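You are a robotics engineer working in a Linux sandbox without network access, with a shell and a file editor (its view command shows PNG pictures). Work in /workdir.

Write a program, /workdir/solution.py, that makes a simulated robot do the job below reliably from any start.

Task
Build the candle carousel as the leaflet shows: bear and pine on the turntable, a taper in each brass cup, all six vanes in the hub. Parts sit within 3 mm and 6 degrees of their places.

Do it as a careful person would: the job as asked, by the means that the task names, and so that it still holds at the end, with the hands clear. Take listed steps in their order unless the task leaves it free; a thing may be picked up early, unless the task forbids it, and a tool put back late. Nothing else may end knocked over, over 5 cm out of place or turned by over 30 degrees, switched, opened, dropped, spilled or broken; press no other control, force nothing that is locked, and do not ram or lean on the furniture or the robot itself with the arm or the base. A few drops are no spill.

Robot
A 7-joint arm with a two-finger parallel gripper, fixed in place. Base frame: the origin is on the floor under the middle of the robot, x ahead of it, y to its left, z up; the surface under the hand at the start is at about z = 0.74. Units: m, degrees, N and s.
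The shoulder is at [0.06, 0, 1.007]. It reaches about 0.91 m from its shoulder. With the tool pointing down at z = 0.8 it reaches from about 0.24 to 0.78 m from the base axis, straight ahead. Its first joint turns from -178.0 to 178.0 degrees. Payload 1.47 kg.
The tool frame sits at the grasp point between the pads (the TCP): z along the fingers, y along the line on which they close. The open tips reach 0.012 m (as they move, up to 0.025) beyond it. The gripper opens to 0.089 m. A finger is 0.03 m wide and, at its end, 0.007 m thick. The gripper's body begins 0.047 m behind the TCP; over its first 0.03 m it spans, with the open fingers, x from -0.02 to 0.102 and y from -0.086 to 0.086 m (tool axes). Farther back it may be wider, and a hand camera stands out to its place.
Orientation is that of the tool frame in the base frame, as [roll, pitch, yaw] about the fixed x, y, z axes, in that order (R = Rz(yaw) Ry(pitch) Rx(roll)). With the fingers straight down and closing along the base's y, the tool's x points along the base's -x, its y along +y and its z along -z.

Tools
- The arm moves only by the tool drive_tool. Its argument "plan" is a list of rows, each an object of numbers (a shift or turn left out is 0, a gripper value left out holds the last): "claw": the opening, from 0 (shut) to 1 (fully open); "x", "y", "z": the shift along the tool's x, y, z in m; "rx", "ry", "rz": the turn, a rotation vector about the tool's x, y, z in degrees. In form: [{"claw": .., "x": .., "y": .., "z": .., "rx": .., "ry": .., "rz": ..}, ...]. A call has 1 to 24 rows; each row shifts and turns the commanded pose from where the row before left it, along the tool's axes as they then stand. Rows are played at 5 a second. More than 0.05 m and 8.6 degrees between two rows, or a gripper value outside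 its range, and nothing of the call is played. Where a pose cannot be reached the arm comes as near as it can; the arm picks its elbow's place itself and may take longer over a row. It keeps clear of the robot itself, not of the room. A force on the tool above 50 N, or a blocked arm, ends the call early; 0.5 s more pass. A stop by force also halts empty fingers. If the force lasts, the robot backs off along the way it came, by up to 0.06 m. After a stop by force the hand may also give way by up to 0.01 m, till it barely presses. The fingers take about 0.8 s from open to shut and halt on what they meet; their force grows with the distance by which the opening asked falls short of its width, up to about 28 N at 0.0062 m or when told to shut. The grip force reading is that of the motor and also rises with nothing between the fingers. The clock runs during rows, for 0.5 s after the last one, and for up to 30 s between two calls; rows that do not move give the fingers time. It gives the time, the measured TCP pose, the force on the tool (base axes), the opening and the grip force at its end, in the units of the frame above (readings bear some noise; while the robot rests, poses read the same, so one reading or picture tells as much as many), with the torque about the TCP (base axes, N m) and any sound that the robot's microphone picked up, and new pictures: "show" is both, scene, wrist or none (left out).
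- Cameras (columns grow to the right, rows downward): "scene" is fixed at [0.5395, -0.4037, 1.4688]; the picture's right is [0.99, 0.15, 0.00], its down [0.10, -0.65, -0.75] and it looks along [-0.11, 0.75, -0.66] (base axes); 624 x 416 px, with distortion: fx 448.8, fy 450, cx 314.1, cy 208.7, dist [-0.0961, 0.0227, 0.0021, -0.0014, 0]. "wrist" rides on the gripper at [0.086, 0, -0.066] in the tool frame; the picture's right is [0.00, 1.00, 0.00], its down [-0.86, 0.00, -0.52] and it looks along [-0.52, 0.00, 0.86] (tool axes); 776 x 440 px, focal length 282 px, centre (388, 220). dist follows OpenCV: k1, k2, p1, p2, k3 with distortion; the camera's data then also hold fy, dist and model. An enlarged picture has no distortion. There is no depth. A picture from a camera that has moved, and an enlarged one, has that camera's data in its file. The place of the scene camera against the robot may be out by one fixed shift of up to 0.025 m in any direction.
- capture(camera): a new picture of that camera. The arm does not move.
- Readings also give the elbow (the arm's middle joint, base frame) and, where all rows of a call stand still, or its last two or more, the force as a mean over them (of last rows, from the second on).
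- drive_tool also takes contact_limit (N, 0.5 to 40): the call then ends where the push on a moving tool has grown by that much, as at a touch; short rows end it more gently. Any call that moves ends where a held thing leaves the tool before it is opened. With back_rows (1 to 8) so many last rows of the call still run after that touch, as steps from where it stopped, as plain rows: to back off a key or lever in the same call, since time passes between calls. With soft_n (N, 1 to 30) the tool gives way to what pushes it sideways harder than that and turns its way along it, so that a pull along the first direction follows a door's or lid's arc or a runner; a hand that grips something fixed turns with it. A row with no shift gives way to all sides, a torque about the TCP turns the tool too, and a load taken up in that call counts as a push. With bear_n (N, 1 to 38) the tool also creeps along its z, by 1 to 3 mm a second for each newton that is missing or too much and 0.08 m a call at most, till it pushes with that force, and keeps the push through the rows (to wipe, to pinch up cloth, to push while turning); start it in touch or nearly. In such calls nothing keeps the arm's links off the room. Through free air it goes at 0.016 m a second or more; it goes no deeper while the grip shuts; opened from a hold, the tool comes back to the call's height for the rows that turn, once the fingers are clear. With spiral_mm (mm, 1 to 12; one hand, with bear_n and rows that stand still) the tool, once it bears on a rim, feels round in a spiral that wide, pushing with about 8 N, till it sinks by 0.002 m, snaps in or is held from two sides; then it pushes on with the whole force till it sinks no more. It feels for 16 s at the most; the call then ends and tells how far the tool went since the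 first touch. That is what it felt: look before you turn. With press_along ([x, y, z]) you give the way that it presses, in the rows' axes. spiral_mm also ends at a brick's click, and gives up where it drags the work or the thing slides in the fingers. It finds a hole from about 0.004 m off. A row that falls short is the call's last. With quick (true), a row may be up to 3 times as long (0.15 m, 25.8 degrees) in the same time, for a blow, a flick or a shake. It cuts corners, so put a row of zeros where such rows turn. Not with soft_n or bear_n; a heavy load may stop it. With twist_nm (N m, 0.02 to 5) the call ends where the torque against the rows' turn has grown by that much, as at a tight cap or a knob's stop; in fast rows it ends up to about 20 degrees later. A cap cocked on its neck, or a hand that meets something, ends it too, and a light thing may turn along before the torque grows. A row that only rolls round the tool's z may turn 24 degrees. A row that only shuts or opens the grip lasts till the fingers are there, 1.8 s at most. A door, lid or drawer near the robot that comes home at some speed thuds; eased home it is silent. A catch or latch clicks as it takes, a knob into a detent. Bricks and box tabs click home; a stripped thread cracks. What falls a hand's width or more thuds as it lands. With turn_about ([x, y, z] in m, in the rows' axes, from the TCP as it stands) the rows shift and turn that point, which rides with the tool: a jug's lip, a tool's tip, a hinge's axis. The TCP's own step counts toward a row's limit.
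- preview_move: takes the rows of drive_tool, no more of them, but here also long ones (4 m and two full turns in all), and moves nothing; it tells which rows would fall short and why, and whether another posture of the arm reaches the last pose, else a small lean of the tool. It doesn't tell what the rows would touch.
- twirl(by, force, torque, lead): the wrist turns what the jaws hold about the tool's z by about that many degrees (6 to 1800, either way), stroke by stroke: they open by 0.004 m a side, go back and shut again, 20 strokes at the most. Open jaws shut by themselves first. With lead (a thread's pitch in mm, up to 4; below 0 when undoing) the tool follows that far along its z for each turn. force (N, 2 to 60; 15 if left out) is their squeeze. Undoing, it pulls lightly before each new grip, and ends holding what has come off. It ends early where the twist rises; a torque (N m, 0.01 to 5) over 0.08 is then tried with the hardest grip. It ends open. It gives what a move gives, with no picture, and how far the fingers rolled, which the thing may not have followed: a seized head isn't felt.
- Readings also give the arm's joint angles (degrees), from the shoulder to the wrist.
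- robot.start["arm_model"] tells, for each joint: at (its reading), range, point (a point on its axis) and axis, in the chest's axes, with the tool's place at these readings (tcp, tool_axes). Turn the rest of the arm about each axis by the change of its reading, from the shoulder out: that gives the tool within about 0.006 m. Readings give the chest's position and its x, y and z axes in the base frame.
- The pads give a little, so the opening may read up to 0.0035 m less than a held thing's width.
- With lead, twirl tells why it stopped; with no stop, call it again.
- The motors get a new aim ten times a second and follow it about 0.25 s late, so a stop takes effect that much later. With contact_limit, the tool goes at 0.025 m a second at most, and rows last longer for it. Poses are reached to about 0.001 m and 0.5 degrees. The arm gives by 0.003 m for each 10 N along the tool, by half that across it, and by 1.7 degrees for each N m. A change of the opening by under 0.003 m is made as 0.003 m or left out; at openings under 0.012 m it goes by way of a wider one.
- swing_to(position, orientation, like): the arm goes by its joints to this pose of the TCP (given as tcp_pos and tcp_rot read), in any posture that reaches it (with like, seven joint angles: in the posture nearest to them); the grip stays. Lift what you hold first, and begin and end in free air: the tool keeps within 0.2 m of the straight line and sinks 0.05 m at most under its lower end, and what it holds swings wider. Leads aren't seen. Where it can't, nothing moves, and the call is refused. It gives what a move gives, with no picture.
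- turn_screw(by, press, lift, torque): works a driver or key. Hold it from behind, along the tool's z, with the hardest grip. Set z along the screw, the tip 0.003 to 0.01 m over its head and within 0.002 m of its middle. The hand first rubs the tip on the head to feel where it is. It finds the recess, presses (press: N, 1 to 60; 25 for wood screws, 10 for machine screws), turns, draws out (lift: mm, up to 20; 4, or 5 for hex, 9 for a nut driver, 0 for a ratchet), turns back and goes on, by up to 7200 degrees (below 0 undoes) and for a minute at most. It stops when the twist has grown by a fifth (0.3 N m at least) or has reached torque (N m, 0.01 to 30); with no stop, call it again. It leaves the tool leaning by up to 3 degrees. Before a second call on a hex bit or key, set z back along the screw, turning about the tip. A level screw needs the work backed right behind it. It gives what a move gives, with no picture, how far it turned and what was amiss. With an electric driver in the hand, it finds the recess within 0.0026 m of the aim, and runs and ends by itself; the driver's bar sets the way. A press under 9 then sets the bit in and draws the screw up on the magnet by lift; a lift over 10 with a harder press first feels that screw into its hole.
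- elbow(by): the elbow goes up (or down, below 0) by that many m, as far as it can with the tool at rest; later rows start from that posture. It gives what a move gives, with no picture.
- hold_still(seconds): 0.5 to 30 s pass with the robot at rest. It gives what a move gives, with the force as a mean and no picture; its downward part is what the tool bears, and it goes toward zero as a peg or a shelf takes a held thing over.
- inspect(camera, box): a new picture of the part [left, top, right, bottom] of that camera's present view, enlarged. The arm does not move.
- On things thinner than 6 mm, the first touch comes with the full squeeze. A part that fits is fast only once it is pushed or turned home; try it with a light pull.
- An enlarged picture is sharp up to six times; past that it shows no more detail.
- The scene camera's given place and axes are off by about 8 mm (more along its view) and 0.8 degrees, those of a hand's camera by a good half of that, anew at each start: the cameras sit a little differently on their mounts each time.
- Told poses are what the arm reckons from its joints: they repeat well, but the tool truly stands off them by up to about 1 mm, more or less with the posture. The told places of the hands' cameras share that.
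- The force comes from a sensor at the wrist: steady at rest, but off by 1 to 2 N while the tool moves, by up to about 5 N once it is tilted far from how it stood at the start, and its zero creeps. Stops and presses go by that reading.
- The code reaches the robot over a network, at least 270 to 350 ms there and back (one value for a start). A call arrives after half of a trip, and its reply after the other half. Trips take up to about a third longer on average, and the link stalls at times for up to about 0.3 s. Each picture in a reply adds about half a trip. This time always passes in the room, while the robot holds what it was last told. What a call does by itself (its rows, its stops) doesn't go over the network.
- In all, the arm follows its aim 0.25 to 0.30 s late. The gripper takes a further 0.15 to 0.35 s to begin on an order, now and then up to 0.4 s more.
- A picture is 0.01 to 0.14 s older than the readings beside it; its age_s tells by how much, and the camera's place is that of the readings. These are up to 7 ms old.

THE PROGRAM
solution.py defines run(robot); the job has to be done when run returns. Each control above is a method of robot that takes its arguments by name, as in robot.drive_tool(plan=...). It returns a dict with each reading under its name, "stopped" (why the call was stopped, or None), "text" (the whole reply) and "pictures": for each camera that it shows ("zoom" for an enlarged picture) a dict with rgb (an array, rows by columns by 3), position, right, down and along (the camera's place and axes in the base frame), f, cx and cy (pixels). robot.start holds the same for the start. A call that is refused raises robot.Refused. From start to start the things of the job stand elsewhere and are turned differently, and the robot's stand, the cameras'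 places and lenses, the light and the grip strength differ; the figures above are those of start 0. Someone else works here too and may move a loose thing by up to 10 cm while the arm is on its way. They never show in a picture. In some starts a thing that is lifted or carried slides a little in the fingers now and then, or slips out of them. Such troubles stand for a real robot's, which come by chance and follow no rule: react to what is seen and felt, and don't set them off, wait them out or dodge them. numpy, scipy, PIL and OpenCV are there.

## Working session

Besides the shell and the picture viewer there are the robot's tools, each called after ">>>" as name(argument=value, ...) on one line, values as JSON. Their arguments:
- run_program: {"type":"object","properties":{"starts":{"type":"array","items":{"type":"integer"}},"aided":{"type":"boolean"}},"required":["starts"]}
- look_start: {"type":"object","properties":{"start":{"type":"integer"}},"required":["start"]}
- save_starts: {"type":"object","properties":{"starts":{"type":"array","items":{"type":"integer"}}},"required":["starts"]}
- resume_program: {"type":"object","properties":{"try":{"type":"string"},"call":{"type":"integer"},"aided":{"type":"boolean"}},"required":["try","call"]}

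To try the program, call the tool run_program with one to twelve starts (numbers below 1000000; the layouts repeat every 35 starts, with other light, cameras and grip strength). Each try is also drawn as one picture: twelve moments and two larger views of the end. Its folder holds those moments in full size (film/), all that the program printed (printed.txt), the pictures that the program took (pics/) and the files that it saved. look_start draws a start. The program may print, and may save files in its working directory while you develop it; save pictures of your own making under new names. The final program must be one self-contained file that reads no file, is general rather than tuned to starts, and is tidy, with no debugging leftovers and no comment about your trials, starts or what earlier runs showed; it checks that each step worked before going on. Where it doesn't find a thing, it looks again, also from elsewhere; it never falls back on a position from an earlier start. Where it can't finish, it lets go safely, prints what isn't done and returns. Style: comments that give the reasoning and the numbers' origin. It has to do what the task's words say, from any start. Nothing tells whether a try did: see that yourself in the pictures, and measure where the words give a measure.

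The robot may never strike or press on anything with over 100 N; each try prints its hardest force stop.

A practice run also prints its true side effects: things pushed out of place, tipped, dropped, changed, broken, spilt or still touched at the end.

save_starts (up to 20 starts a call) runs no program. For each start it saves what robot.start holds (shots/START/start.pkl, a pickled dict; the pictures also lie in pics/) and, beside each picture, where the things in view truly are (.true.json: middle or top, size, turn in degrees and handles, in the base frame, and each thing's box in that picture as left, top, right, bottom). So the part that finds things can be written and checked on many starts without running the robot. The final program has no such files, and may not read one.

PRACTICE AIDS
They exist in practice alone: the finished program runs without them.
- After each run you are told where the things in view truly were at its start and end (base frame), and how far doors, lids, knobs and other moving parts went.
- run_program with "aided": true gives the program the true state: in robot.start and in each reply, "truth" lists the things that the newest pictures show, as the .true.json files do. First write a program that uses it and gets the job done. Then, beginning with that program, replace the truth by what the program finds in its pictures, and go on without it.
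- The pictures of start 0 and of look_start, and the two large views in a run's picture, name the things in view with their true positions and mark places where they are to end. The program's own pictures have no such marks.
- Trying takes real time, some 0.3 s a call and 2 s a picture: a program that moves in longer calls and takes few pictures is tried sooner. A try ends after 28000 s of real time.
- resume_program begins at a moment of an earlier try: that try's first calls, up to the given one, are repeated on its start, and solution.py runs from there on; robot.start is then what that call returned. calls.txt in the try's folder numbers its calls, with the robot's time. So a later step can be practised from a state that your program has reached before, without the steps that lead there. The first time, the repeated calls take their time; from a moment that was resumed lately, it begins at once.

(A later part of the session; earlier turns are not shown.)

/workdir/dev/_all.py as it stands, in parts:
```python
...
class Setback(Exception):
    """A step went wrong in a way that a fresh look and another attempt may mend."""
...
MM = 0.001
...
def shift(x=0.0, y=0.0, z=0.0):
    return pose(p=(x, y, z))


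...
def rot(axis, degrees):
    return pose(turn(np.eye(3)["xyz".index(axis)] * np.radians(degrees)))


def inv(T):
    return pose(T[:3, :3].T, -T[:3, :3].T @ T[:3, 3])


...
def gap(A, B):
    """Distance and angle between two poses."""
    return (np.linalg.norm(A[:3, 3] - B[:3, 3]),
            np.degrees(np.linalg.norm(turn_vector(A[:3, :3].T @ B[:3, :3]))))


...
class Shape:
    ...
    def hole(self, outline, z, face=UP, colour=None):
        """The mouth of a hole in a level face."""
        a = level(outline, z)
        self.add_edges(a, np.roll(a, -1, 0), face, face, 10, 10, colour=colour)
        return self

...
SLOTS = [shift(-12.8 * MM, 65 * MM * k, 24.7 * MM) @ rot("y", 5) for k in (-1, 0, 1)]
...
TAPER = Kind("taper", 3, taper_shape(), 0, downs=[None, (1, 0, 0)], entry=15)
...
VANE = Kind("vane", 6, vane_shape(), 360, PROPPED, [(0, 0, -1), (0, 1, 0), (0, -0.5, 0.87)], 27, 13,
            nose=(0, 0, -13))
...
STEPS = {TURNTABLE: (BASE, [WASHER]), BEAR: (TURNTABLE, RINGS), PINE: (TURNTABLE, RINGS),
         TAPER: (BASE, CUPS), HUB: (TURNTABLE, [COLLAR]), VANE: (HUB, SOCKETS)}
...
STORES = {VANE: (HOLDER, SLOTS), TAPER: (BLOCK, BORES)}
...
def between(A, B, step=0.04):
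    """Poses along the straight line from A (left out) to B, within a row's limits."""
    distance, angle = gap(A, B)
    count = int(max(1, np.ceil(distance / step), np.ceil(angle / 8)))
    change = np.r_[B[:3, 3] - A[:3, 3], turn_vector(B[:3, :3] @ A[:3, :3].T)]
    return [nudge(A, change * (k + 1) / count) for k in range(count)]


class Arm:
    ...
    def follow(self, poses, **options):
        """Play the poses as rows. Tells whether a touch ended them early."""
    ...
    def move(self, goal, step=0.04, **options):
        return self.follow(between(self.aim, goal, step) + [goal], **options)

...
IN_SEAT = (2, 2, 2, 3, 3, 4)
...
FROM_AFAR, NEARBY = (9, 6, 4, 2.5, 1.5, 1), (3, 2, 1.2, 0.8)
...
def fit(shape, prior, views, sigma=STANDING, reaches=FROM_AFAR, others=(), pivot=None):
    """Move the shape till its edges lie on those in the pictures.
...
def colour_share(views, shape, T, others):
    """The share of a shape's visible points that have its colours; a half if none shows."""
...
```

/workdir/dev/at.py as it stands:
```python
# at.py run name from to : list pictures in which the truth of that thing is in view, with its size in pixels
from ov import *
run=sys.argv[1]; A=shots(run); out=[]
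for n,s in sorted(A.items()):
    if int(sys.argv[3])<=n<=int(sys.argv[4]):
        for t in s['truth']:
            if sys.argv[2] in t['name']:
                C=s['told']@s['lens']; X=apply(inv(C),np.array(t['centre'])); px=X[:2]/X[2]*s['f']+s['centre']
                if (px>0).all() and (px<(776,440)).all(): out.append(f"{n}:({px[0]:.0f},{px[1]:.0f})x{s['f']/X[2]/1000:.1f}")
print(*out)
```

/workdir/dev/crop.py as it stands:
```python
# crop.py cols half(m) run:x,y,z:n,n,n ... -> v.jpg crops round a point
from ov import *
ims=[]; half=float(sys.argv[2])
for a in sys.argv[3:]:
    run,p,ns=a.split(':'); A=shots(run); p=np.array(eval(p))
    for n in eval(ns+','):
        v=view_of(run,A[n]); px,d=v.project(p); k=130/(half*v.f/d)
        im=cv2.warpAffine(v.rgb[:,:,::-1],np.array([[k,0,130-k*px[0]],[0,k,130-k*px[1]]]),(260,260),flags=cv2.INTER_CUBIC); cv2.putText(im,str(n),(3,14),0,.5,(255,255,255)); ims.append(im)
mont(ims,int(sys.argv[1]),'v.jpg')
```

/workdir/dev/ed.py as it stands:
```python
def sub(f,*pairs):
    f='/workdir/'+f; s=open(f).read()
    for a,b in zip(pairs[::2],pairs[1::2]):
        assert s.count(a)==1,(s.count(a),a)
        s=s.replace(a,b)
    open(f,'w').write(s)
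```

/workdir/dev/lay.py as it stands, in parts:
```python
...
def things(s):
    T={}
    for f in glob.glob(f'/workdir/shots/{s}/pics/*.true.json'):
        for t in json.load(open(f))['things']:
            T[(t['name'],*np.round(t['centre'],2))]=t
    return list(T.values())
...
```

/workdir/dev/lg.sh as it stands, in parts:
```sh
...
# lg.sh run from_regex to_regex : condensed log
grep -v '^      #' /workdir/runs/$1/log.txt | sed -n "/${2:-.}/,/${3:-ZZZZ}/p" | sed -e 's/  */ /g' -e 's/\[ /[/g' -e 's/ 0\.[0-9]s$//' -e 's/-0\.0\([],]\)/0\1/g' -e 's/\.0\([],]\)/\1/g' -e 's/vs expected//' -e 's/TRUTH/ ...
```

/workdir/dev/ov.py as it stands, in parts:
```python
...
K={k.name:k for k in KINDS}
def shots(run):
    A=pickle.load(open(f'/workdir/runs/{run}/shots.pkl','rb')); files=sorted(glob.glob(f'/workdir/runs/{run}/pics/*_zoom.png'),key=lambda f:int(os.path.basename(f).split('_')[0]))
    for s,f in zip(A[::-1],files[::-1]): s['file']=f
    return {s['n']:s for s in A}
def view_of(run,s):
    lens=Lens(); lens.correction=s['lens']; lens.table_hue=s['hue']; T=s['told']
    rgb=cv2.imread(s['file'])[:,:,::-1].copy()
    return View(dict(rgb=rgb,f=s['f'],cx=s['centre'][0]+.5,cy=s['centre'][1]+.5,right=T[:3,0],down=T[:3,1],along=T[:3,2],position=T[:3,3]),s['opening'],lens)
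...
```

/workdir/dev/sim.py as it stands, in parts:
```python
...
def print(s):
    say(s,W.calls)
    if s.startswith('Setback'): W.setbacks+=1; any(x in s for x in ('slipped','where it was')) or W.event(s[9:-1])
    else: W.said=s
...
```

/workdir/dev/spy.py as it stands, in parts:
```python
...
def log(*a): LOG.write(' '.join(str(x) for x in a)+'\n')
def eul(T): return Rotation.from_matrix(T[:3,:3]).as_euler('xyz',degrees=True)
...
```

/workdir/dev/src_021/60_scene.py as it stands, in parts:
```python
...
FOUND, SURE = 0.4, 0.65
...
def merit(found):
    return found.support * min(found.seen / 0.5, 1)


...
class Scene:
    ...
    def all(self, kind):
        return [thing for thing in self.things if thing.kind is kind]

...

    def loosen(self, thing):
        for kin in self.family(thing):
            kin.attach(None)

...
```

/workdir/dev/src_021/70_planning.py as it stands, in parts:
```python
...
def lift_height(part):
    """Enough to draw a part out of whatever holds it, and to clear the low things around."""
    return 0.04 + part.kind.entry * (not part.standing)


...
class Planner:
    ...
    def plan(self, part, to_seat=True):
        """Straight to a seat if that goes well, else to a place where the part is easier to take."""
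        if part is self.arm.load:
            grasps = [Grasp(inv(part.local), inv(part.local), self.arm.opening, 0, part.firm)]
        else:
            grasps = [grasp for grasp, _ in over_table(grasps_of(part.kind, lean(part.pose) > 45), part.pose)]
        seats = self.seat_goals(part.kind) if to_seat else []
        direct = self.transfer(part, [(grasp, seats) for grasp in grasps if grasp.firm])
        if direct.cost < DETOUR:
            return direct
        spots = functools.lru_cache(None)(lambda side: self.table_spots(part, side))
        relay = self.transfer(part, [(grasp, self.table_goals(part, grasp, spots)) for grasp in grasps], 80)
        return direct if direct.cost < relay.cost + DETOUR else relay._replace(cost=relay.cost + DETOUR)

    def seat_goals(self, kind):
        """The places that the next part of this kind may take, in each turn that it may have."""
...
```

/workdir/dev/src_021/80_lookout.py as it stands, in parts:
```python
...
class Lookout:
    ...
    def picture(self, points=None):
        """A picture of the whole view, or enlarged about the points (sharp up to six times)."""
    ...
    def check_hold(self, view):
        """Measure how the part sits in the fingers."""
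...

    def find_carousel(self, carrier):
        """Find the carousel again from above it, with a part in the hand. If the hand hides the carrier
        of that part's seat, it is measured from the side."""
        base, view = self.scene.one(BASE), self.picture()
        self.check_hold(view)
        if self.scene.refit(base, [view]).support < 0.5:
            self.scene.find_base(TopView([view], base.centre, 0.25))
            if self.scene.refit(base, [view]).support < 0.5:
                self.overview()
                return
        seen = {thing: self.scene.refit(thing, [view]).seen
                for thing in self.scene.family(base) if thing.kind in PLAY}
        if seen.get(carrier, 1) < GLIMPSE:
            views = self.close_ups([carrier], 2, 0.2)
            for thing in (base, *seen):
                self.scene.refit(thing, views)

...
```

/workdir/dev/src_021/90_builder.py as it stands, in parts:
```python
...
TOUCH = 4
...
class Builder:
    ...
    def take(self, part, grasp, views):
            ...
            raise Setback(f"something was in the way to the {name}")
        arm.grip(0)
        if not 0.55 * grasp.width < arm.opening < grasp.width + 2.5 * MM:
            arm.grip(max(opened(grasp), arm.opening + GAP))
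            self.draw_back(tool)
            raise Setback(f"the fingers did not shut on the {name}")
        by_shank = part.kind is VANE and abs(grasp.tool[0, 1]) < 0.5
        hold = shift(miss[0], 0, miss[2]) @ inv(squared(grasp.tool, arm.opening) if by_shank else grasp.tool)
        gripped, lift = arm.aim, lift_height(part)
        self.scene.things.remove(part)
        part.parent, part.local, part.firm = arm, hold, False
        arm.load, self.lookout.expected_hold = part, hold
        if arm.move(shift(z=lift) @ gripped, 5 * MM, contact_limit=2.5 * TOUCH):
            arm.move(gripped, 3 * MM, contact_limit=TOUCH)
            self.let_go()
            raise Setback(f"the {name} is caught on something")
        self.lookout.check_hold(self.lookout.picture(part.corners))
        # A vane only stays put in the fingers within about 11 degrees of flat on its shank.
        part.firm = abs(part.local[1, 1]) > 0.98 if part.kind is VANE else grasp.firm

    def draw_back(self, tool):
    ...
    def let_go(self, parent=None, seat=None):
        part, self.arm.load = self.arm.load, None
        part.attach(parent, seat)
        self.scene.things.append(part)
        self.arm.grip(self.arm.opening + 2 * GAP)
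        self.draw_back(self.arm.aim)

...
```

```bash
cd /workdir; show(){ awk -v a=$2 -v b=$3 '/^      #/{n=substr($1,2)+0} n>=a&&n<=b' runs/$1/log.txt | sed -e 's/  */ /g' -e 's/\[ /[/g' -e 's/, /,/g' -e "s/ ''//" | cut -c1-${4:-150}; }; show 021_start189 470 487 | grep -v "refit"; echo; show 021_start176 462 482 | grep -v refit
```

```text
 #470 inspect [0,0,776,440]
 hold vane s0.50 seen0.47 vs expected [0.3,-0.0,-0.8] [-0.0,-1.9,-0.1] TRUTH d[-0.4 -0.9 1.4] yaw -1 tilt 6/5
 #471 inspect [91,105,682,440]
 hold vane s0.58 seen0.38 vs expected [0.1,-0.2,-0.7] [-0.5,-1.6,-0.1] TRUTH d[-0.5 -0.7 1. ] yaw -1 tilt 6/5
 #472 drive t908.9 n2 [0.3638,0.1885,1.0018] [179.8,-23.7,62.8] w0.0081 F[-0.2,0.3,-1.1] q[26,-38,-2,151,18,49,-47]
 find_carousel
 #473 inspect [0,0,776,440]
 hold vane s0.58 seen0.47 vs expected [0.5,-0.1,-1.1] [-0.3,-2.1,-0.1] TRUTH d[-0.1 -0.6 1.5] yaw -0 tilt 7/6
 plan vane cost 4.7 0.1s grasp [24.7,0.1,26.5] [-179.7,-30.1,179.9] w8.1 seat [373.6,206.5,922.9] [-0.2,-4.8,-116.7]
 approach
 #474 swing t911.2 n0 [0.3647,0.1874,0.9989] [-179.2,-25.2,62.9] w0.0081 F[-0.1,0.4,-1.0] q[26,-38,-2,152,20,48,-50]
 find_carousel
 #475 inspect [0,0,776,440]
 hold vane s0.53 seen0.49 vs expected [-0.3,0.0,0.6] [0.1,0.3,0.0] TRUTH d[0.5 0.5 -1.2] yaw -1 tilt 3/4
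 #476 inspect [94,109,678,440]
 hold vane s0.57 seen0.39 vs expected [-0.1,-0.2,0.5] [-0.4,-0.2,-0.0] TRUTH d[0.4 0.5 -0.7] yaw -1 tilt 3/4
 #477 drive t914.1 n2 [0.3636,0.1872,0.9988] [-179.2,-25.2,62.9] w0.0081 F[0.1,0.1,-0.7] q[26,-39,-2,152,20,49,-50]
 find_carousel
 #478 inspect [0,0,776,440]
 hold vane s0.48 seen0.47 vs expected [0.4,-0.1,-0.9] [-0.2,-1.9,-0.1] TRUTH d[-0. -0.5 1.5] yaw -1 tilt 5/4
 #479 swing t919.3 n0 [0.238,0.39,1.06] [-178.1,-18.5,82.1] w0.0081 F[0.2,0.5,-1.2] q[59,-23,2,130,11,57,-26]
 #480 swing t921.2 n0 [-0.0273,0.4952,1.1035] [179.8,-15.1,100.2] w0.0081 F[0.2,0.4,-1.1] q[97,-7,3,107,0,65,0]
 #481 inspect [0,0,776,440]
 #482 swing t924.5 n0 [0.3108,0.4365,1.1039] [-180.0,-15.2,60.1] w0.0081 F[0.0,0.5,-1.1] q[60,-7,0,107,0,65,0]
 #483 inspect [0,0,776,440]
 #484 swing t927.6 n0 [0.5167,0.2136,1.1037] [-179.8,-14.9,25.1] w0.0081 F[0.2,0.3,-1.0] q[26,-7,-1,107,0,65,0]
 #485 inspect [0,0,776,440]
 #486 swing t930.7 n0 [0.5565,-0.086,1.1024] [-180.0,-14.9,-9.9] w0.0081 F[0.5,0.4,-0.1] q[-10,-7,0,107,0,65,0]
 #487 inspect [0,0,776,440]

 #462 drive t916.6 n2 [0.5943,0.1871,0.7932] [179.8,-5.4,126.6] w0.0081 F[0.1,0.2,-0.3] q[17,32,1,103,6,47,-113]
 #463 drive t919.9 n12 [0.5944,0.1864,0.8461] [179.8,-5.4,126.7] w0.0081 F[-0.3,0.6,-0.8] q[16,27,1,101,6,54,-113]
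 #464 inspect [202,204,580,418]
 hold vane s0.62 seen0.46 vs expected [0.1,0.0,-0.4] [0.0,-0.5,0.1] TRUTH d[-0.6 0.6 -0.3] yaw -0 tilt 5/5
 plan vane cost 0.1 0.1s grasp [20.0,-0.0,30.3] [180.0,-0.5,-179.9] w8.1 seat [396.3,339.4,920.5] [0.1,-0.2,73.1]
 approach
 #465 swing t922.7 n0 [0.5942,0.1867,1.0401] [179.8,-5.4,126.6] w0.0081 F[-0.2,0.0,-0.9] q[15,19,3,80,4,82,-110]
 #466 swing t925.0 n0 [0.5536,0.2416,1.0422] [-176.3,-1.5,68.2] w0.0081 F[-0.4,-0.1,-0.4] q[25,16,-1,85,4,81,-44]
 #467 swing t927.4 n0 [0.5072,0.2892,1.0428] [-178.0,1.7,9.8] w0.0081 F[-0.3,0.1,-0.5] q[34,11,-2,90,3,79,21]
 #468 swing t929.8 n0 [0.4558,0.3279,1.042] [179.5,1.3,-48.6] w0.0081 F[0.0,0.0,-1.0] q[41,7,-2,96,2,78,87]
 #469 swing t932.1 n0 [0.4024,0.3583,1.0402] [179.7,-0.2,-106.6] w0.0081 F[-0.5,-0.1,-0.9] q[47,3,-1,101,0,76,153]
 #470 swing t933.4 n0 [0.4024,0.3585,0.9893] [180.0,-0.4,-107.1] w0.0081 F[-0.1,0.1,-0.8] q[47,4,0,108,0,68,154]
 find_carousel
 #471 inspect [0,0,776,440]
 hold vane s0.60 seen0.52 vs expected [-0.9,-0.0,0.2] [-0.1,2.7,0.1] TRUTH d[-0.3 0.7 0.7] yaw -0 tilt 3/3
 #472 inspect [86,79,689,421]
 hold vane s0.65 seen0.53 vs expected [-0.9,-0.1,0.3] [-0.2,2.7,0.0] TRUTH d[-1.1 0.6 -0.2] yaw 0 tilt 3/3
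 #473 drive t936.6 n5 [0.4024,0.3571,0.9741] [-179.7,2.5,-107.0] w0.0081 F[-0.5,0.0,-0.6] q[46,3,0,113,1,62,152]
 #474 inspect [89,81,689,421]
 hold vane s0.61 seen0.52 vs expected [-0.9,-0.1,0.2] [-0.3,2.6,0.0] TRUTH d[-0.4 0.8 0.2] yaw 0 tilt 0/0
 insert
 #475 drive t939.0 n3 [0.4025,0.3575,0.9673] [-179.6,2.0,-106.9] w0.0081 F[-0.2,0.0,-0.6] q[46,3,0,113,1,61,153]
 settled [0.2 0.1 0.5] 0.2deg
 #476 drive t942.5 n13 [0.403,0.3571,0.9513] [-179.5,2.1,-107.0] w0.0081 F[-0.8,1.0,2.2] q[46,4,0,115,1,59,153]
 lowered: touched False short [0.7 -0.2 2.5]
 #477 drive t944.0 n2 [0.4017,0.3571,0.9491] [-179.5,2.1,-107.0] w0.0161 F[-0.2,0.5,-0.6] q[46,4,0,116,1,58,153]
 #478 drive t946.3 n7 [0.4013,0.3553,1.0142] [-179.5,2.1,-107.0] w0.0161 F[-0.1,0.4,-1.2] q[46,1,0,108,1,68,153]
 #479 inspect [177,89,601,330]
 built 16s cpu
STEP vane t 946.3 call 479
 plan vane cost 4.9 1.7s grasp [19.9,0.0,26.4] [-180.0,-16.0,-180.0] w7.8 seat [404.5,308.7,922.2] [-4.5,-2.5,-47.0]
 plan vane cost 11.7 4.9s grasp [17.0,-8.6,25.4] [155.8,7.3,176.7] w12.0 TABLE [15.1,624.8,752.5] [-32.0,8.7,-62.5]
 plan vane cost 4.9 3.0s grasp [19.9,0.0,26.4] [-180.0,-16.0,-180.0] w7.8 seat [404.5,308.7,922.2] [-4.5,-2.5,-47.0]
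 plan vane cost 8.4 6.3s grasp [17.4,-3.4,29.9] [-171.9,7.9,1.1] w9.4 seat [404.5,308.7,922.2] [-4.5,-2.5,-47.0]
 plan vane cost 3.0 0.5s grasp [16.6,-3.4,29.9] [171.9,7.9,178.9] w9.4 seat [404.5,308.7,922.2] [-4.5,-2.5,-47.0]
 study vane [155.7,624.5,752.5] [-32.0,8.7,-62.7]
 #480 swing t965.9 n0 [0.1263,0.6303,0.9844] [179.9,-10.0,-42.0] w0.0161 F[-0.4,0.4,-0.8] q[87,42,0,52,-7,92,129]
 #481 swing t967.3 n0 [0.1268,0.6304,0.8627] [179.8,-10.0,-42.1] w0.0161 F[-0.1,0.0,-0.9] q[87,44,0,70,-8,73,131]
 #482 inspect [0,0,776,440]
```

```bash
cd /workdir; show(){ awk -v a=$2 -v b=$3 '/^      #/{n=substr($1,2)+0} n>=a&&n<=b' runs/$1/log.txt | sed -e 's/  */ /g' -e 's/\[ /[/g' -e 's/, /,/g' -e "s/ ''//" | cut -c1-${4:-150}; }; cat > dev/show.sh <<'EOF'
#!/bin/sh
# show.sh run from to [width]: log between two calls
awk -v a=$2 -v b=$3 '/^      #/{n=substr($1,2)+0} n>=a&&n<=b' /workdir/runs/$1/log.txt | sed -e 's/  */ /g' -e 's/\[ /[/g' -e 's/, /,/g' -e "s/ ''//" -e 's/vs expected//' -e 's/TRUTH/T/' | cut -c1-${4:-150}
EOF
chmod +x dev/show.sh; dev/show.sh 021_start189 384 469 | grep -A14 "^ take" | grep -v "refit\|swing" | tail -16; dev/py - <<'EOF'
from ov import *
for run in ('021_start189','021_start176'):
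    A=shots(run); last=None
    for n,s in sorted(A.items()):
        h=sorted(tuple(t['centre']) for t in s['truth'] if 'holder' in t['name'])
        if 380<n<490 and h!=last: print(run[-3:],n,h,s['load'] and s['load'][0])
        last=h
EOF
```

```text
 #431 drive t833.9 n12 [0.1237,0.4466,0.8289] [-147.3,-9.0,75.2] w0.0081 F[0.6,0.2,0.2] q[66,9,4,135,52,44,-49]
 #432 inspect [194,212,578,430]
 hold vane s0.68 seen0.47  [0.4,-0.0,1.0] [-0.0,-0.4,0.2] T d[-0.1 -0.4 -0.2] yaw 0 tilt 34/34
 plan vane cost 0.0 0.1s grasp [14.6,0.0,31.4] [-180.0,-0.4,-179.8] w8.1 seat [399.9,224.5,922.3] [-4.0,-1.8,2.6]
 approach
--
 take
 #455 drive t876.9 n2 [0.2437,0.4069,0.8579] [180.0,10.0,-177.5] w0.0161 F[0.5,0.3,0.1] q[63,2,5,135,-15,40,-102]
 #460 inspect [199,185,561,391]
 #461 drive t888.5 n2 [0.2793,0.4128,0.827] [170.1,-32.9,-46.7] w0.0161 F[0.9,0.5,0.0] q[74,29,-1,103,-23,76,133]
 #462 drive t891.4 n10 [0.2901,0.39,0.7898] [170.1,-32.9,-46.8] w0.0161 F[0.8,0.5,0.1] q[72,30,-2,108,-24,69,134]
 #463 drive t893.3 n2 [0.2901,0.3904,0.7903] [170.3,-33.0,-46.8] w0.0083 F[1.7,0.8,0.8] q[72,30,-2,109,-24,69,135]
 #464 drive t896.6 n12 [0.2895,0.3912,0.8428] [170.3,-32.9,-46.8] w0.0081 F[0.5,0.4,-1.1] q[72,24,-1,107,-24,75,132]
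 #465 inspect [179,203,597,440]
 hold vane s0.61 seen0.37  [-0.3,0.2,0.9] [0.3,-0.7,-0.1] T d[-1.1 -0. -1.7] yaw -0 tilt 9/8
 plan vane cost 1.6 0.1s grasp [25.0,-0.2,28.6] [179.8,-28.7,179.9] w8.1 seat [373.9,207.1,922.9] [-0.2,-4.8,-116.7]
189 394 [(0.51, 0.09, 0.752)] None
189 398 [] None
189 402 [(0.51, 0.09, 0.752)] None
189 404 [] None
189 411 [(0.247, 0.336, 0.752), (0.51, 0.09, 0.752)] None
189 415 [(0.51, 0.09, 0.752)] None
189 418 [(0.247, 0.336, 0.752)] None
189 437 [(0.247, 0.336, 0.752), (0.51, 0.09, 0.752)] vane
189 448 [(0.247, 0.336, 0.752)] None
189 453 [(0.247, 0.336, 0.752), (0.51, 0.09, 0.752)] None
189 465 [(0.246, 0.336, 0.803), (0.51, 0.09, 0.752)] vane
189 470 [(0.425, 0.168, 0.946), (0.51, 0.09, 0.752)] vane
189 471 [(0.425, 0.168, 0.945), (0.51, 0.09, 0.752)] vane
189 473 [(0.424, 0.168, 0.945), (0.51, 0.09, 0.752)] vane
189 475 [(0.425, 0.169, 0.941), (0.51, 0.09, 0.752)] vane
189 476 [(0.425, 0.17, 0.941), (0.51, 0.09, 0.752)] vane
189 478 [(0.423, 0.169, 0.94), (0.51, 0.09, 0.752)] vane
189 481 [(0.034, 0.507, 1.039)] vane
189 483 [(0.363, 0.408, 1.035)] vane
189 485 [(0.51, 0.09, 0.752), (0.54, 0.164, 1.026)] vane
189 487 [(0.421, 0.035, 0.757)] vane
189 489 [] vane
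176 382 [(0.258, 0.434, 0.752)] None
176 399 [(0.258, 0.434, 0.805)] vane
176 402 [(0.322, 0.301, 0.939), (0.536, 0.156, 0.752)] vane
176 403 [(0.323, 0.301, 0.938), (0.536, 0.156, 0.752)] vane
176 406 [(0.324, 0.3, 0.938), (0.536, 0.156, 0.752)] vane
176 411 [(0.458, 0.344, 0.937), (0.536, 0.156, 0.752)] vane
176 414 [(0.46, 0.343, 0.926), (0.536, 0.156, 0.752)] vane
176 416 [(0.459, 0.344, 0.938), (0.536, 0.156, 0.752)] vane
176 418 [(0.443, 0.274, 0.939), (0.536, 0.156, 0.752)] vane
176 422 [(0.444, 0.273, 0.939), (0.536, 0.156, 0.752)] vane
176 426 [(0.376, 0.253, 0.939), (0.536, 0.156, 0.752)] vane
176 430 [(0.376, 0.251, 0.939), (0.536, 0.156, 0.752)] vane
176 433 [(0.407, 0.391, 0.939), (0.536, 0.156, 0.752)] vane
176 437 [(0.408, 0.39, 0.938), (0.536, 0.156, 0.752)] vane
176 448 [(0.536, 0.156, 0.752)] None
176 464 [(0.536, 0.157, 0.752)] vane
176 482 [(0.201, 0.64, 0.752)] None
```

```bash
cd /workdir; dev/py - <<'EOF'
from ov import *
rows=[]
for r in sorted(glob.glob('/workdir/runs/02[01]_*'))+sorted(glob.glob('/workdir/runs/019_*')):
    run=os.path.basename(r); A=shots(run); N=sorted(A)
    for a,b in zip(N,N[1:]):
        s,t=A[a],A[b]
        if not s['load'] and t['load'] and t['load'][0]=='vane':
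            P=t['tool']@t['load'][2]; H=[T for n,T,_ in s['things'] if n=='vane holder']
            hit=[(T,k) for T in H for k,sl in enumerate(SLOTS) if gap(T@sl,shift(z=-.053)@P)[0]<.006]
            if not hit: continue
            T,k=hit[0]; V=min([X for n,X,_ in s['things'] if n=='vane'],key=lambda X:gap(X,P)[0])
            up=any('holder' in x['name'] and x['centre'][2]>.77 for x in t['truth'])
            g=inv(V)@t['tool']; e=eul(inv(T)@P); ev=eul(inv(T)@V)
            rows.append((up,run[-3:],b,k,f"rest rpy {ev.round(1)} held rpy {e.round(1)} tool pitch {eul(g)[1]:.0f} w {t['opening']*1e3:.1f}"))
print(len(rows))
for r in rows:
    if r[0] or abs(float(r[4].split('held rpy [')[1].split()[0]))>2.5: print(*r)
print([ (r[3]) for r in rows].count(1),'middle')
print(*[r[4].split('held rpy')[1].split('tool')[0] for r in rows[:60:3]])
EOF
```

```text
42
False 152 548 1 rest rpy [ 0.7  5.2 -0. ] held rpy [ 8.6  5.3 -0.1] tool pitch -28 w 7.9
True 176 399 0 rest rpy [0.1 5.1 0. ] held rpy [ 8.2  5.4 -0.1] tool pitch -16 w 8.4
True 189 465 0 rest rpy [ 0.1  5.1 -0.1] held rpy [ 8.2  5.2 -0.2] tool pitch -28 w 8.1
False 121 601 1 rest rpy [0.6 5.3 0. ] held rpy [-7.4  5.3 -0. ] tool pitch -8 w 8.3
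True 121 631 0 rest rpy [0.1 5.2 0.1] held rpy [8.1 5.6 0. ] tool pitch -16 w 8.3
False 135 344 1 rest rpy [0.1 5.3 0. ] held rpy [8.2 5.2 0.2] tool pitch -16 w 8.0
14 middle
 [-0.   5.2 -0.2]   [0.2 5.1 0. ]   [ 0.3  5.1 -0.1]   [ 0.1  5.1 -0. ]   [ 8.2  5.4 -0.1]   [-0.1  5.3  0.1]   [-0.3  5.1 -0. ]   [ 8.2  5.2 -0.2]   [0.1 5.3 0.2]   [-0.3  5.3  0.1]   [0.4 5.4 0. ]   [-0.   5.1  0.2]   [ 0.3  5.1 -0. ]   [ 0.1  4.9 -0. ] 
```

```bash
cd /workdir; dev/py - <<'EOF'
from ov import *
for r in sorted(glob.glob('/workdir/runs/02[01]_*'))+sorted(glob.glob('/workdir/runs/019_*')):
    run=os.path.basename(r); A=shots(run); N=sorted(A)
    for a,b in zip(N,N[1:]):
        s,t=A[a],A[b]
        if not s['load'] and t['load'] and t['load'][0] in ('vane','taper'):
            kind=K[t['load'][0]]; store,slots=STORES[kind]; lift=t['tool'][2,3]-[x for x in [None]][0] if 0 else .04+kind.entry
            P=t['tool']@t['load'][2]; H=[T for n,T,_ in s['things'] if n==store.name]
            hit=[T for T in H for k,sl in enumerate(slots) if gap(T@sl,shift(z=-lift)@P)[0]<.006]
            if not hit or (kind is TAPER and b%5): continue
            T=hit[0]; v=view_of(run,t); v.own.append((kind.shape,P)); up=any('holder' in x['name'] and x['centre'][2]>.77 for x in t['truth'])
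            f=[fit(store.shape,X,[v],IN_SEAT,FROM_AFAR[1:]) for X in (T,shift(z=lift)@T)]
            c=[colour_share([v],store.shape,X,[]) for X in (T,shift(z=lift)@T)]
            print('STUCK' if up else '', f"{kind.name[0]}{f[0].support:.2f}/{f[1].support:.2f}", end=' | ')
EOF
dev/py crop.py 3 .1 021_start188:.64,.21,.75:393,396,398,400 021_start176:.419,.295,.822:790,794 2>&1 | tail -1; dev/py at.py 021_start188 taper 392 400 | cut -c1-200;  dev/py at.py 021_start176 "carousel vane" 780 794 | cut -c1-200
```

```text
 t0.88/0.07 |  v0.87/0.24 |  v0.89/0.13 |  v0.91/0.20 |  t0.99/0.05 |  v0.91/0.39 |  v0.89/0.13 |  v0.87/0.19 |  v0.91/0.24 |  t0.79/0.09 |  v0.82/0.31 |  v0.92/0.22 |  t0.90/0.09 |  v0.81/0.19 |  v0.86/0.24 |  t0.97/0.09 |  v0.92/0.25 |  t0.69/0.06 | STUCK v0.31/0.86 |  v0.91/0.11 |  v0.88/0.17 |  v0.83/0.17 |  v0.92/0.39 |  v0.85/0.16 |  t0.97/0.16 |  v0.84/0.20 |  v0.76/0.30 |  t0.98/0.18 |  t0.93/0.53 |  v0.91/0.19 | STUCK v0.39/0.73 |  t0.75/0.11 |  v0.86/0.29 |  v0.94/0.25 |  v0.87/0.18 |  v0.78/0.10 |  v0.83/0.24 |  v0.83/0.38 |  v0.78/0.12 |  v0.91/0.24 |  t0.73/0.07 |  v0.87/0.14 |  v0.98/0.40 |  v0.97/0.41 |  v0.92/0.24 |  v0.93/0.19 |  t0.93/0.24 |  t0.88/0.08 |  v0.86/0.10 |  v0.87/0.20 |  v0.83/0.16 | STUCK v0.18/0.85 |  v0.91/0.08 |  v0.95/0.30 |  t0.98/0.05 |  t0.99/0.04 |  v0.86/0.18 | KeyError: 393
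392:(483,138)x1.8 392:(249,255)x1.6 392:(698,235)x1.3 395:(294,31)x1.7 396:(214,63)x3.4 399:(295,161)x1.7 400:(128,85)x5.2
781:(223,212)x2.7 781:(389,289)x2.5 781:(188,1)x3.3 781:(457,89)x1.9 781:(556,213)x2.7 789:(158,375)x1.4
```

```bash
cd /workdir; dev/py - <<'EOF'
from ed import sub
sub('src/60_scene.py','''    def loosen(self, thing):''','''    def host(self, part):
        """The thing in one of whose holes a loose part stands, in the kit or askew on the carousel."""
        for carrier, seats in (STORES.get(part.kind, (None, ())), STEPS[part.kind]):
            for thing, seat in itertools.product(self.all(carrier), seats):
                if gap(thing.pose @ seat, part.pose)[0] < 8 * MM:
                    return thing
        return None

    def loosen(self, thing):''')
sub('src/70_planning.py','''        seats = self.seat_goals(part.kind) if to_seat else []
''','''            if part.kind is VANE and self.scene.host(part):
                # Pads that turn the shank flat would wedge the peg in its hole.
                grasps = [grasp for grasp in grasps if abs(grasp.tool[2, 1]) < 0.05]
        seats = self.seat_goals(part.kind) if to_seat else []
''')
sub('src/80_lookout.py','''    def find_carousel(self, carrier):''','''    def came_along(self, thing, view, motion):
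        """Whether the picture shows the thing moved by the hand's motion rather than left behind."""
        left, moved = (merit(fit(thing.kind.shape, T, [view], IN_SEAT, FROM_AFAR[1:]))
                       for T in (thing.pose, motion @ thing.pose))
        return moved > max(left + 0.15, FOUND)

    def find_carousel(self, carrier):''')
sub('src/90_builder.py','''        gripped, lift = arm.aim, lift_height(part)
        self.scene.things.remove(part)
        part.parent, part.local, part.firm = arm, hold, False
        arm.load, self.lookout.expected_hold = part, hold
        if arm.move(shift(z=lift) @ gripped, 5 * MM, contact_limit=2.5 * TOUCH):
            arm.move(gripped, 3 * MM, contact_limit=TOUCH)
            self.let_go()
            raise Setback(f"the {name} is caught on something")
        self.lookout.check_hold(self.lookout.picture(part.corners))
        # A vane only stays put in the fingers within about 11 degrees of flat on its shank.
        part.firm = abs(part.local[1, 1]) > 0.98 if part.kind is VANE else grasp.firm
''','''        self.lift(part, hold)
        # A vane only stays put in the fingers within about 11 degrees of flat on its shank.
        part.firm = abs(part.local[1, 1]) > 0.98 if part.kind is VANE else grasp.firm

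    def lift(self, part, hold):
        """Lift a part that has just been gripped, and see that it alone has come up."""
        arm, host, rise = self.arm, self.scene.host(part), shift(z=lift_height(part))
        gripped = eased = arm.aim
        if host and part.kind is VANE:
            # Its blade's weight cocks the peg by 5 degrees; set upright, it slides out freely.
            peg = part.pose @ shift(z=-6 * MM)
            eased = peg @ rot("y", -4) @ inv(peg) @ gripped
        self.scene.things.remove(part)
        part.parent, part.local, part.firm = arm, hold, False
        arm.load, self.lookout.expected_hold = part, hold
        if not arm.follow([eased, *between(eased, rise @ eased, 5 * MM)], contact_limit=2.5 * TOUCH):
            view = self.lookout.picture(part.corners)
            self.lookout.check_hold(view)
            if not (host and self.lookout.came_along(host, view, rise @ eased @ inv(gripped))):
                return
        arm.move(gripped, 3 * MM, contact_limit=TOUCH)
        self.let_go()
        raise Setback(f"the {part.kind.name} is caught on something")
''')
EOF
dev/py ov.py 021_start188 2 396 400; cp dev/v.jpg dev/v1.jpg; dev/py ov.py 021_start176 2 781 789; dev/py - <<'EOF'
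import cv2,numpy as np
cv2.imwrite('v.jpg',np.vstack([cv2.imread('v1.jpg'),cv2.imread('v.jpg')]))
EOF
```

```text
(no output)
```

View /workdir/dev/v.jpg

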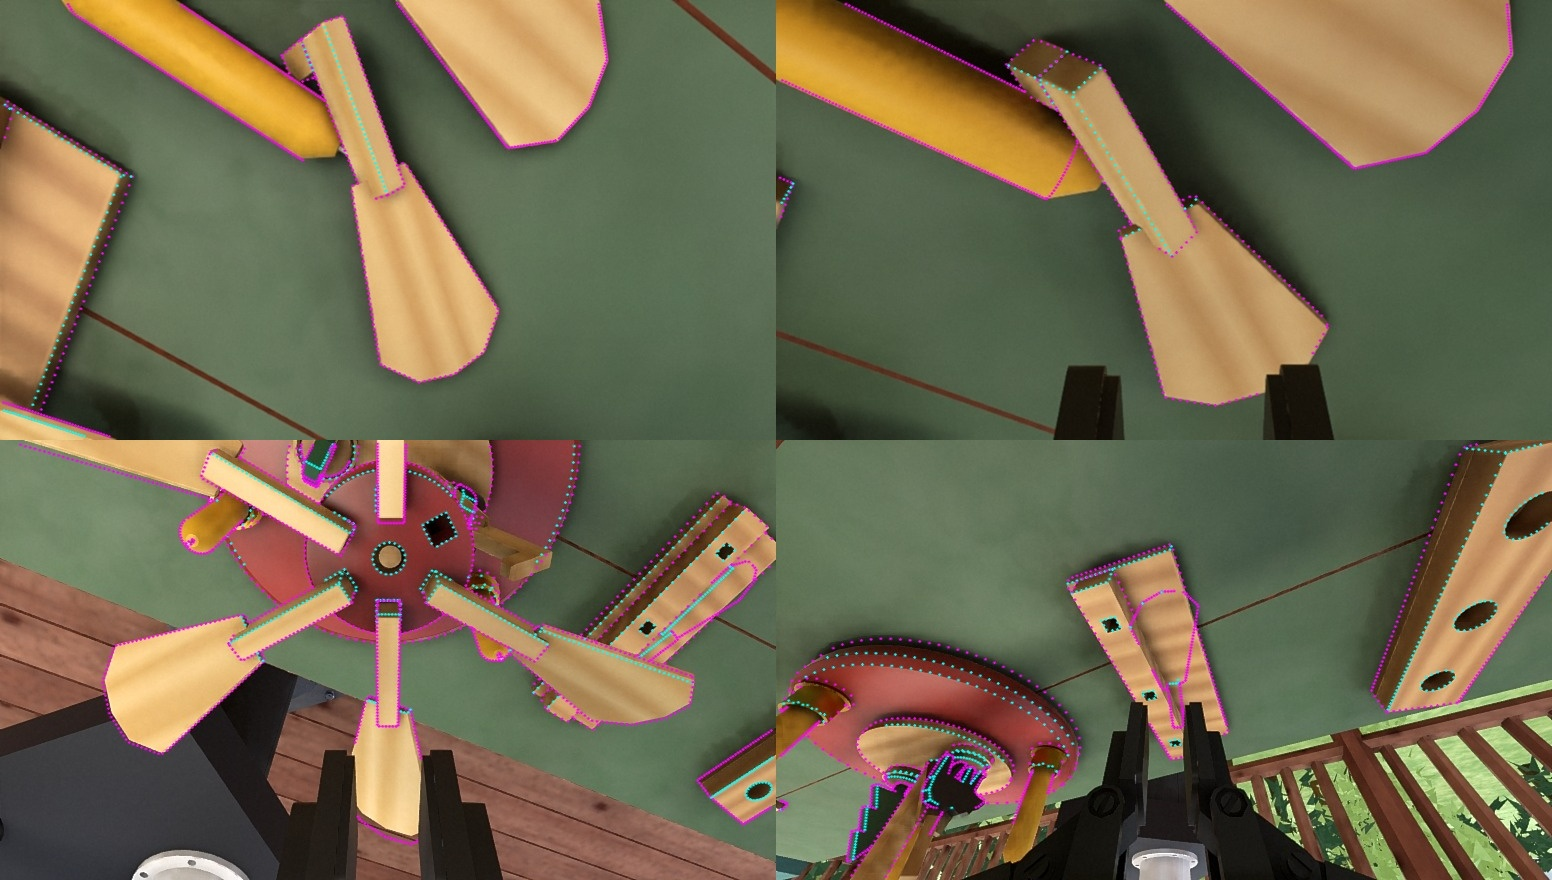

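```bash
cd /workdir; ls; ls src dev; wc -l src/*.py
```

```text
__pycache__
dev
pics
runs
shots
solution.py
src
start0
dev:
_all.py
a.txt
a1.py
at.py
b.txt
build.sh
c1.py
chaos.py
crop.py
dump12.pkl
dump27.pkl
dump39.pkl
dump4.pkl
dump40.pkl
dump41.pkl
dump42.pkl
dump44.pkl
dump45.pkl
dump46.pkl
dump47.pkl
dump49.pkl
dump57.pkl
dump59.pkl
dump68.pkl
dump71.pkl
dump72.pkl
dump73.pkl
dump75.pkl
dump76.pkl
dump77.pkl
dump78.pkl
dump8.pkl
dump9.pkl
e1.py
e2.py
e3.py
e4.py
e5.py
ed.py
g1.pkl
g1.py
g2.py
geo.py
h1.py
h2.py
h3.py
h3_0.pkl
h3_1.pkl
h3_2.pkl
h3_3.pkl
h3_4.pkl
h3_5.pkl
h3_6.pkl
h3_7.pkl
h3_8.pkl
h4.py
h5.py
h5_bear0.pkl
h5_bear1.pkl
h5_bear2.pkl
h5_bear3.pkl
h5_bear4.pkl
h5_hub0.pkl
h5_hub1.pkl
h5_hub2.pkl
h5_hub3.pkl
h5_hub4.pkl
h5_pine0.pkl
h5_pine1.pkl
h5_pine2.pkl
h5_pine3.pkl
h5_pine4.pkl
h5_taper0.pkl
h5_taper1.pkl
h5_taper2.pkl
h5_taper3.pkl
h5_taper4.pkl
h5_turntable0.pkl
h5_turntable1.pkl
h5_turntable2.pkl
h5_turntable3.pkl
h5_turntable4.pkl
h6.py
h7.py
h8.py
held.pkl
kin0.py
lay.py
lg.sh
lib.py
m0.jpg
m1.jpg
m2.jpg
mk_scenes.py
mont.py
ov.py
py
q5.py
q6.py
r1.py
r2.py
r3.py
r4.py
r5.py
r6.py
refine.py
s0.txt
s1.txt
scenes.pkl
show.py
show.sh
sim.py
slides.py
sm.sh
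spy.py
src_019
src_020
src_021
t1.py
t2.py
t3.py
t4.py
t5.py
t6.py
t7.py
t8.py
t9.py
th.py
v.jpg
v1.jpg
v2.jpg
v3.jpg
xlib.py

src:
00_head.py
10_geometry.py
20_shape.py
30_kit.py
40_arm.py
50_vision.py
60_scene.py
70_planning.py
80_lookout.py
90_builder.py
    24 src/00_head.py
    67 src/10_geometry.py
   172 src/20_shape.py
   153 src/30_kit.py
   233 src/40_arm.py
   525 src/50_vision.py
   389 src/60_scene.py
   536 src/70_planning.py
   237 src/80_lookout.py
   276 src/90_builder.py
  2612 total
```

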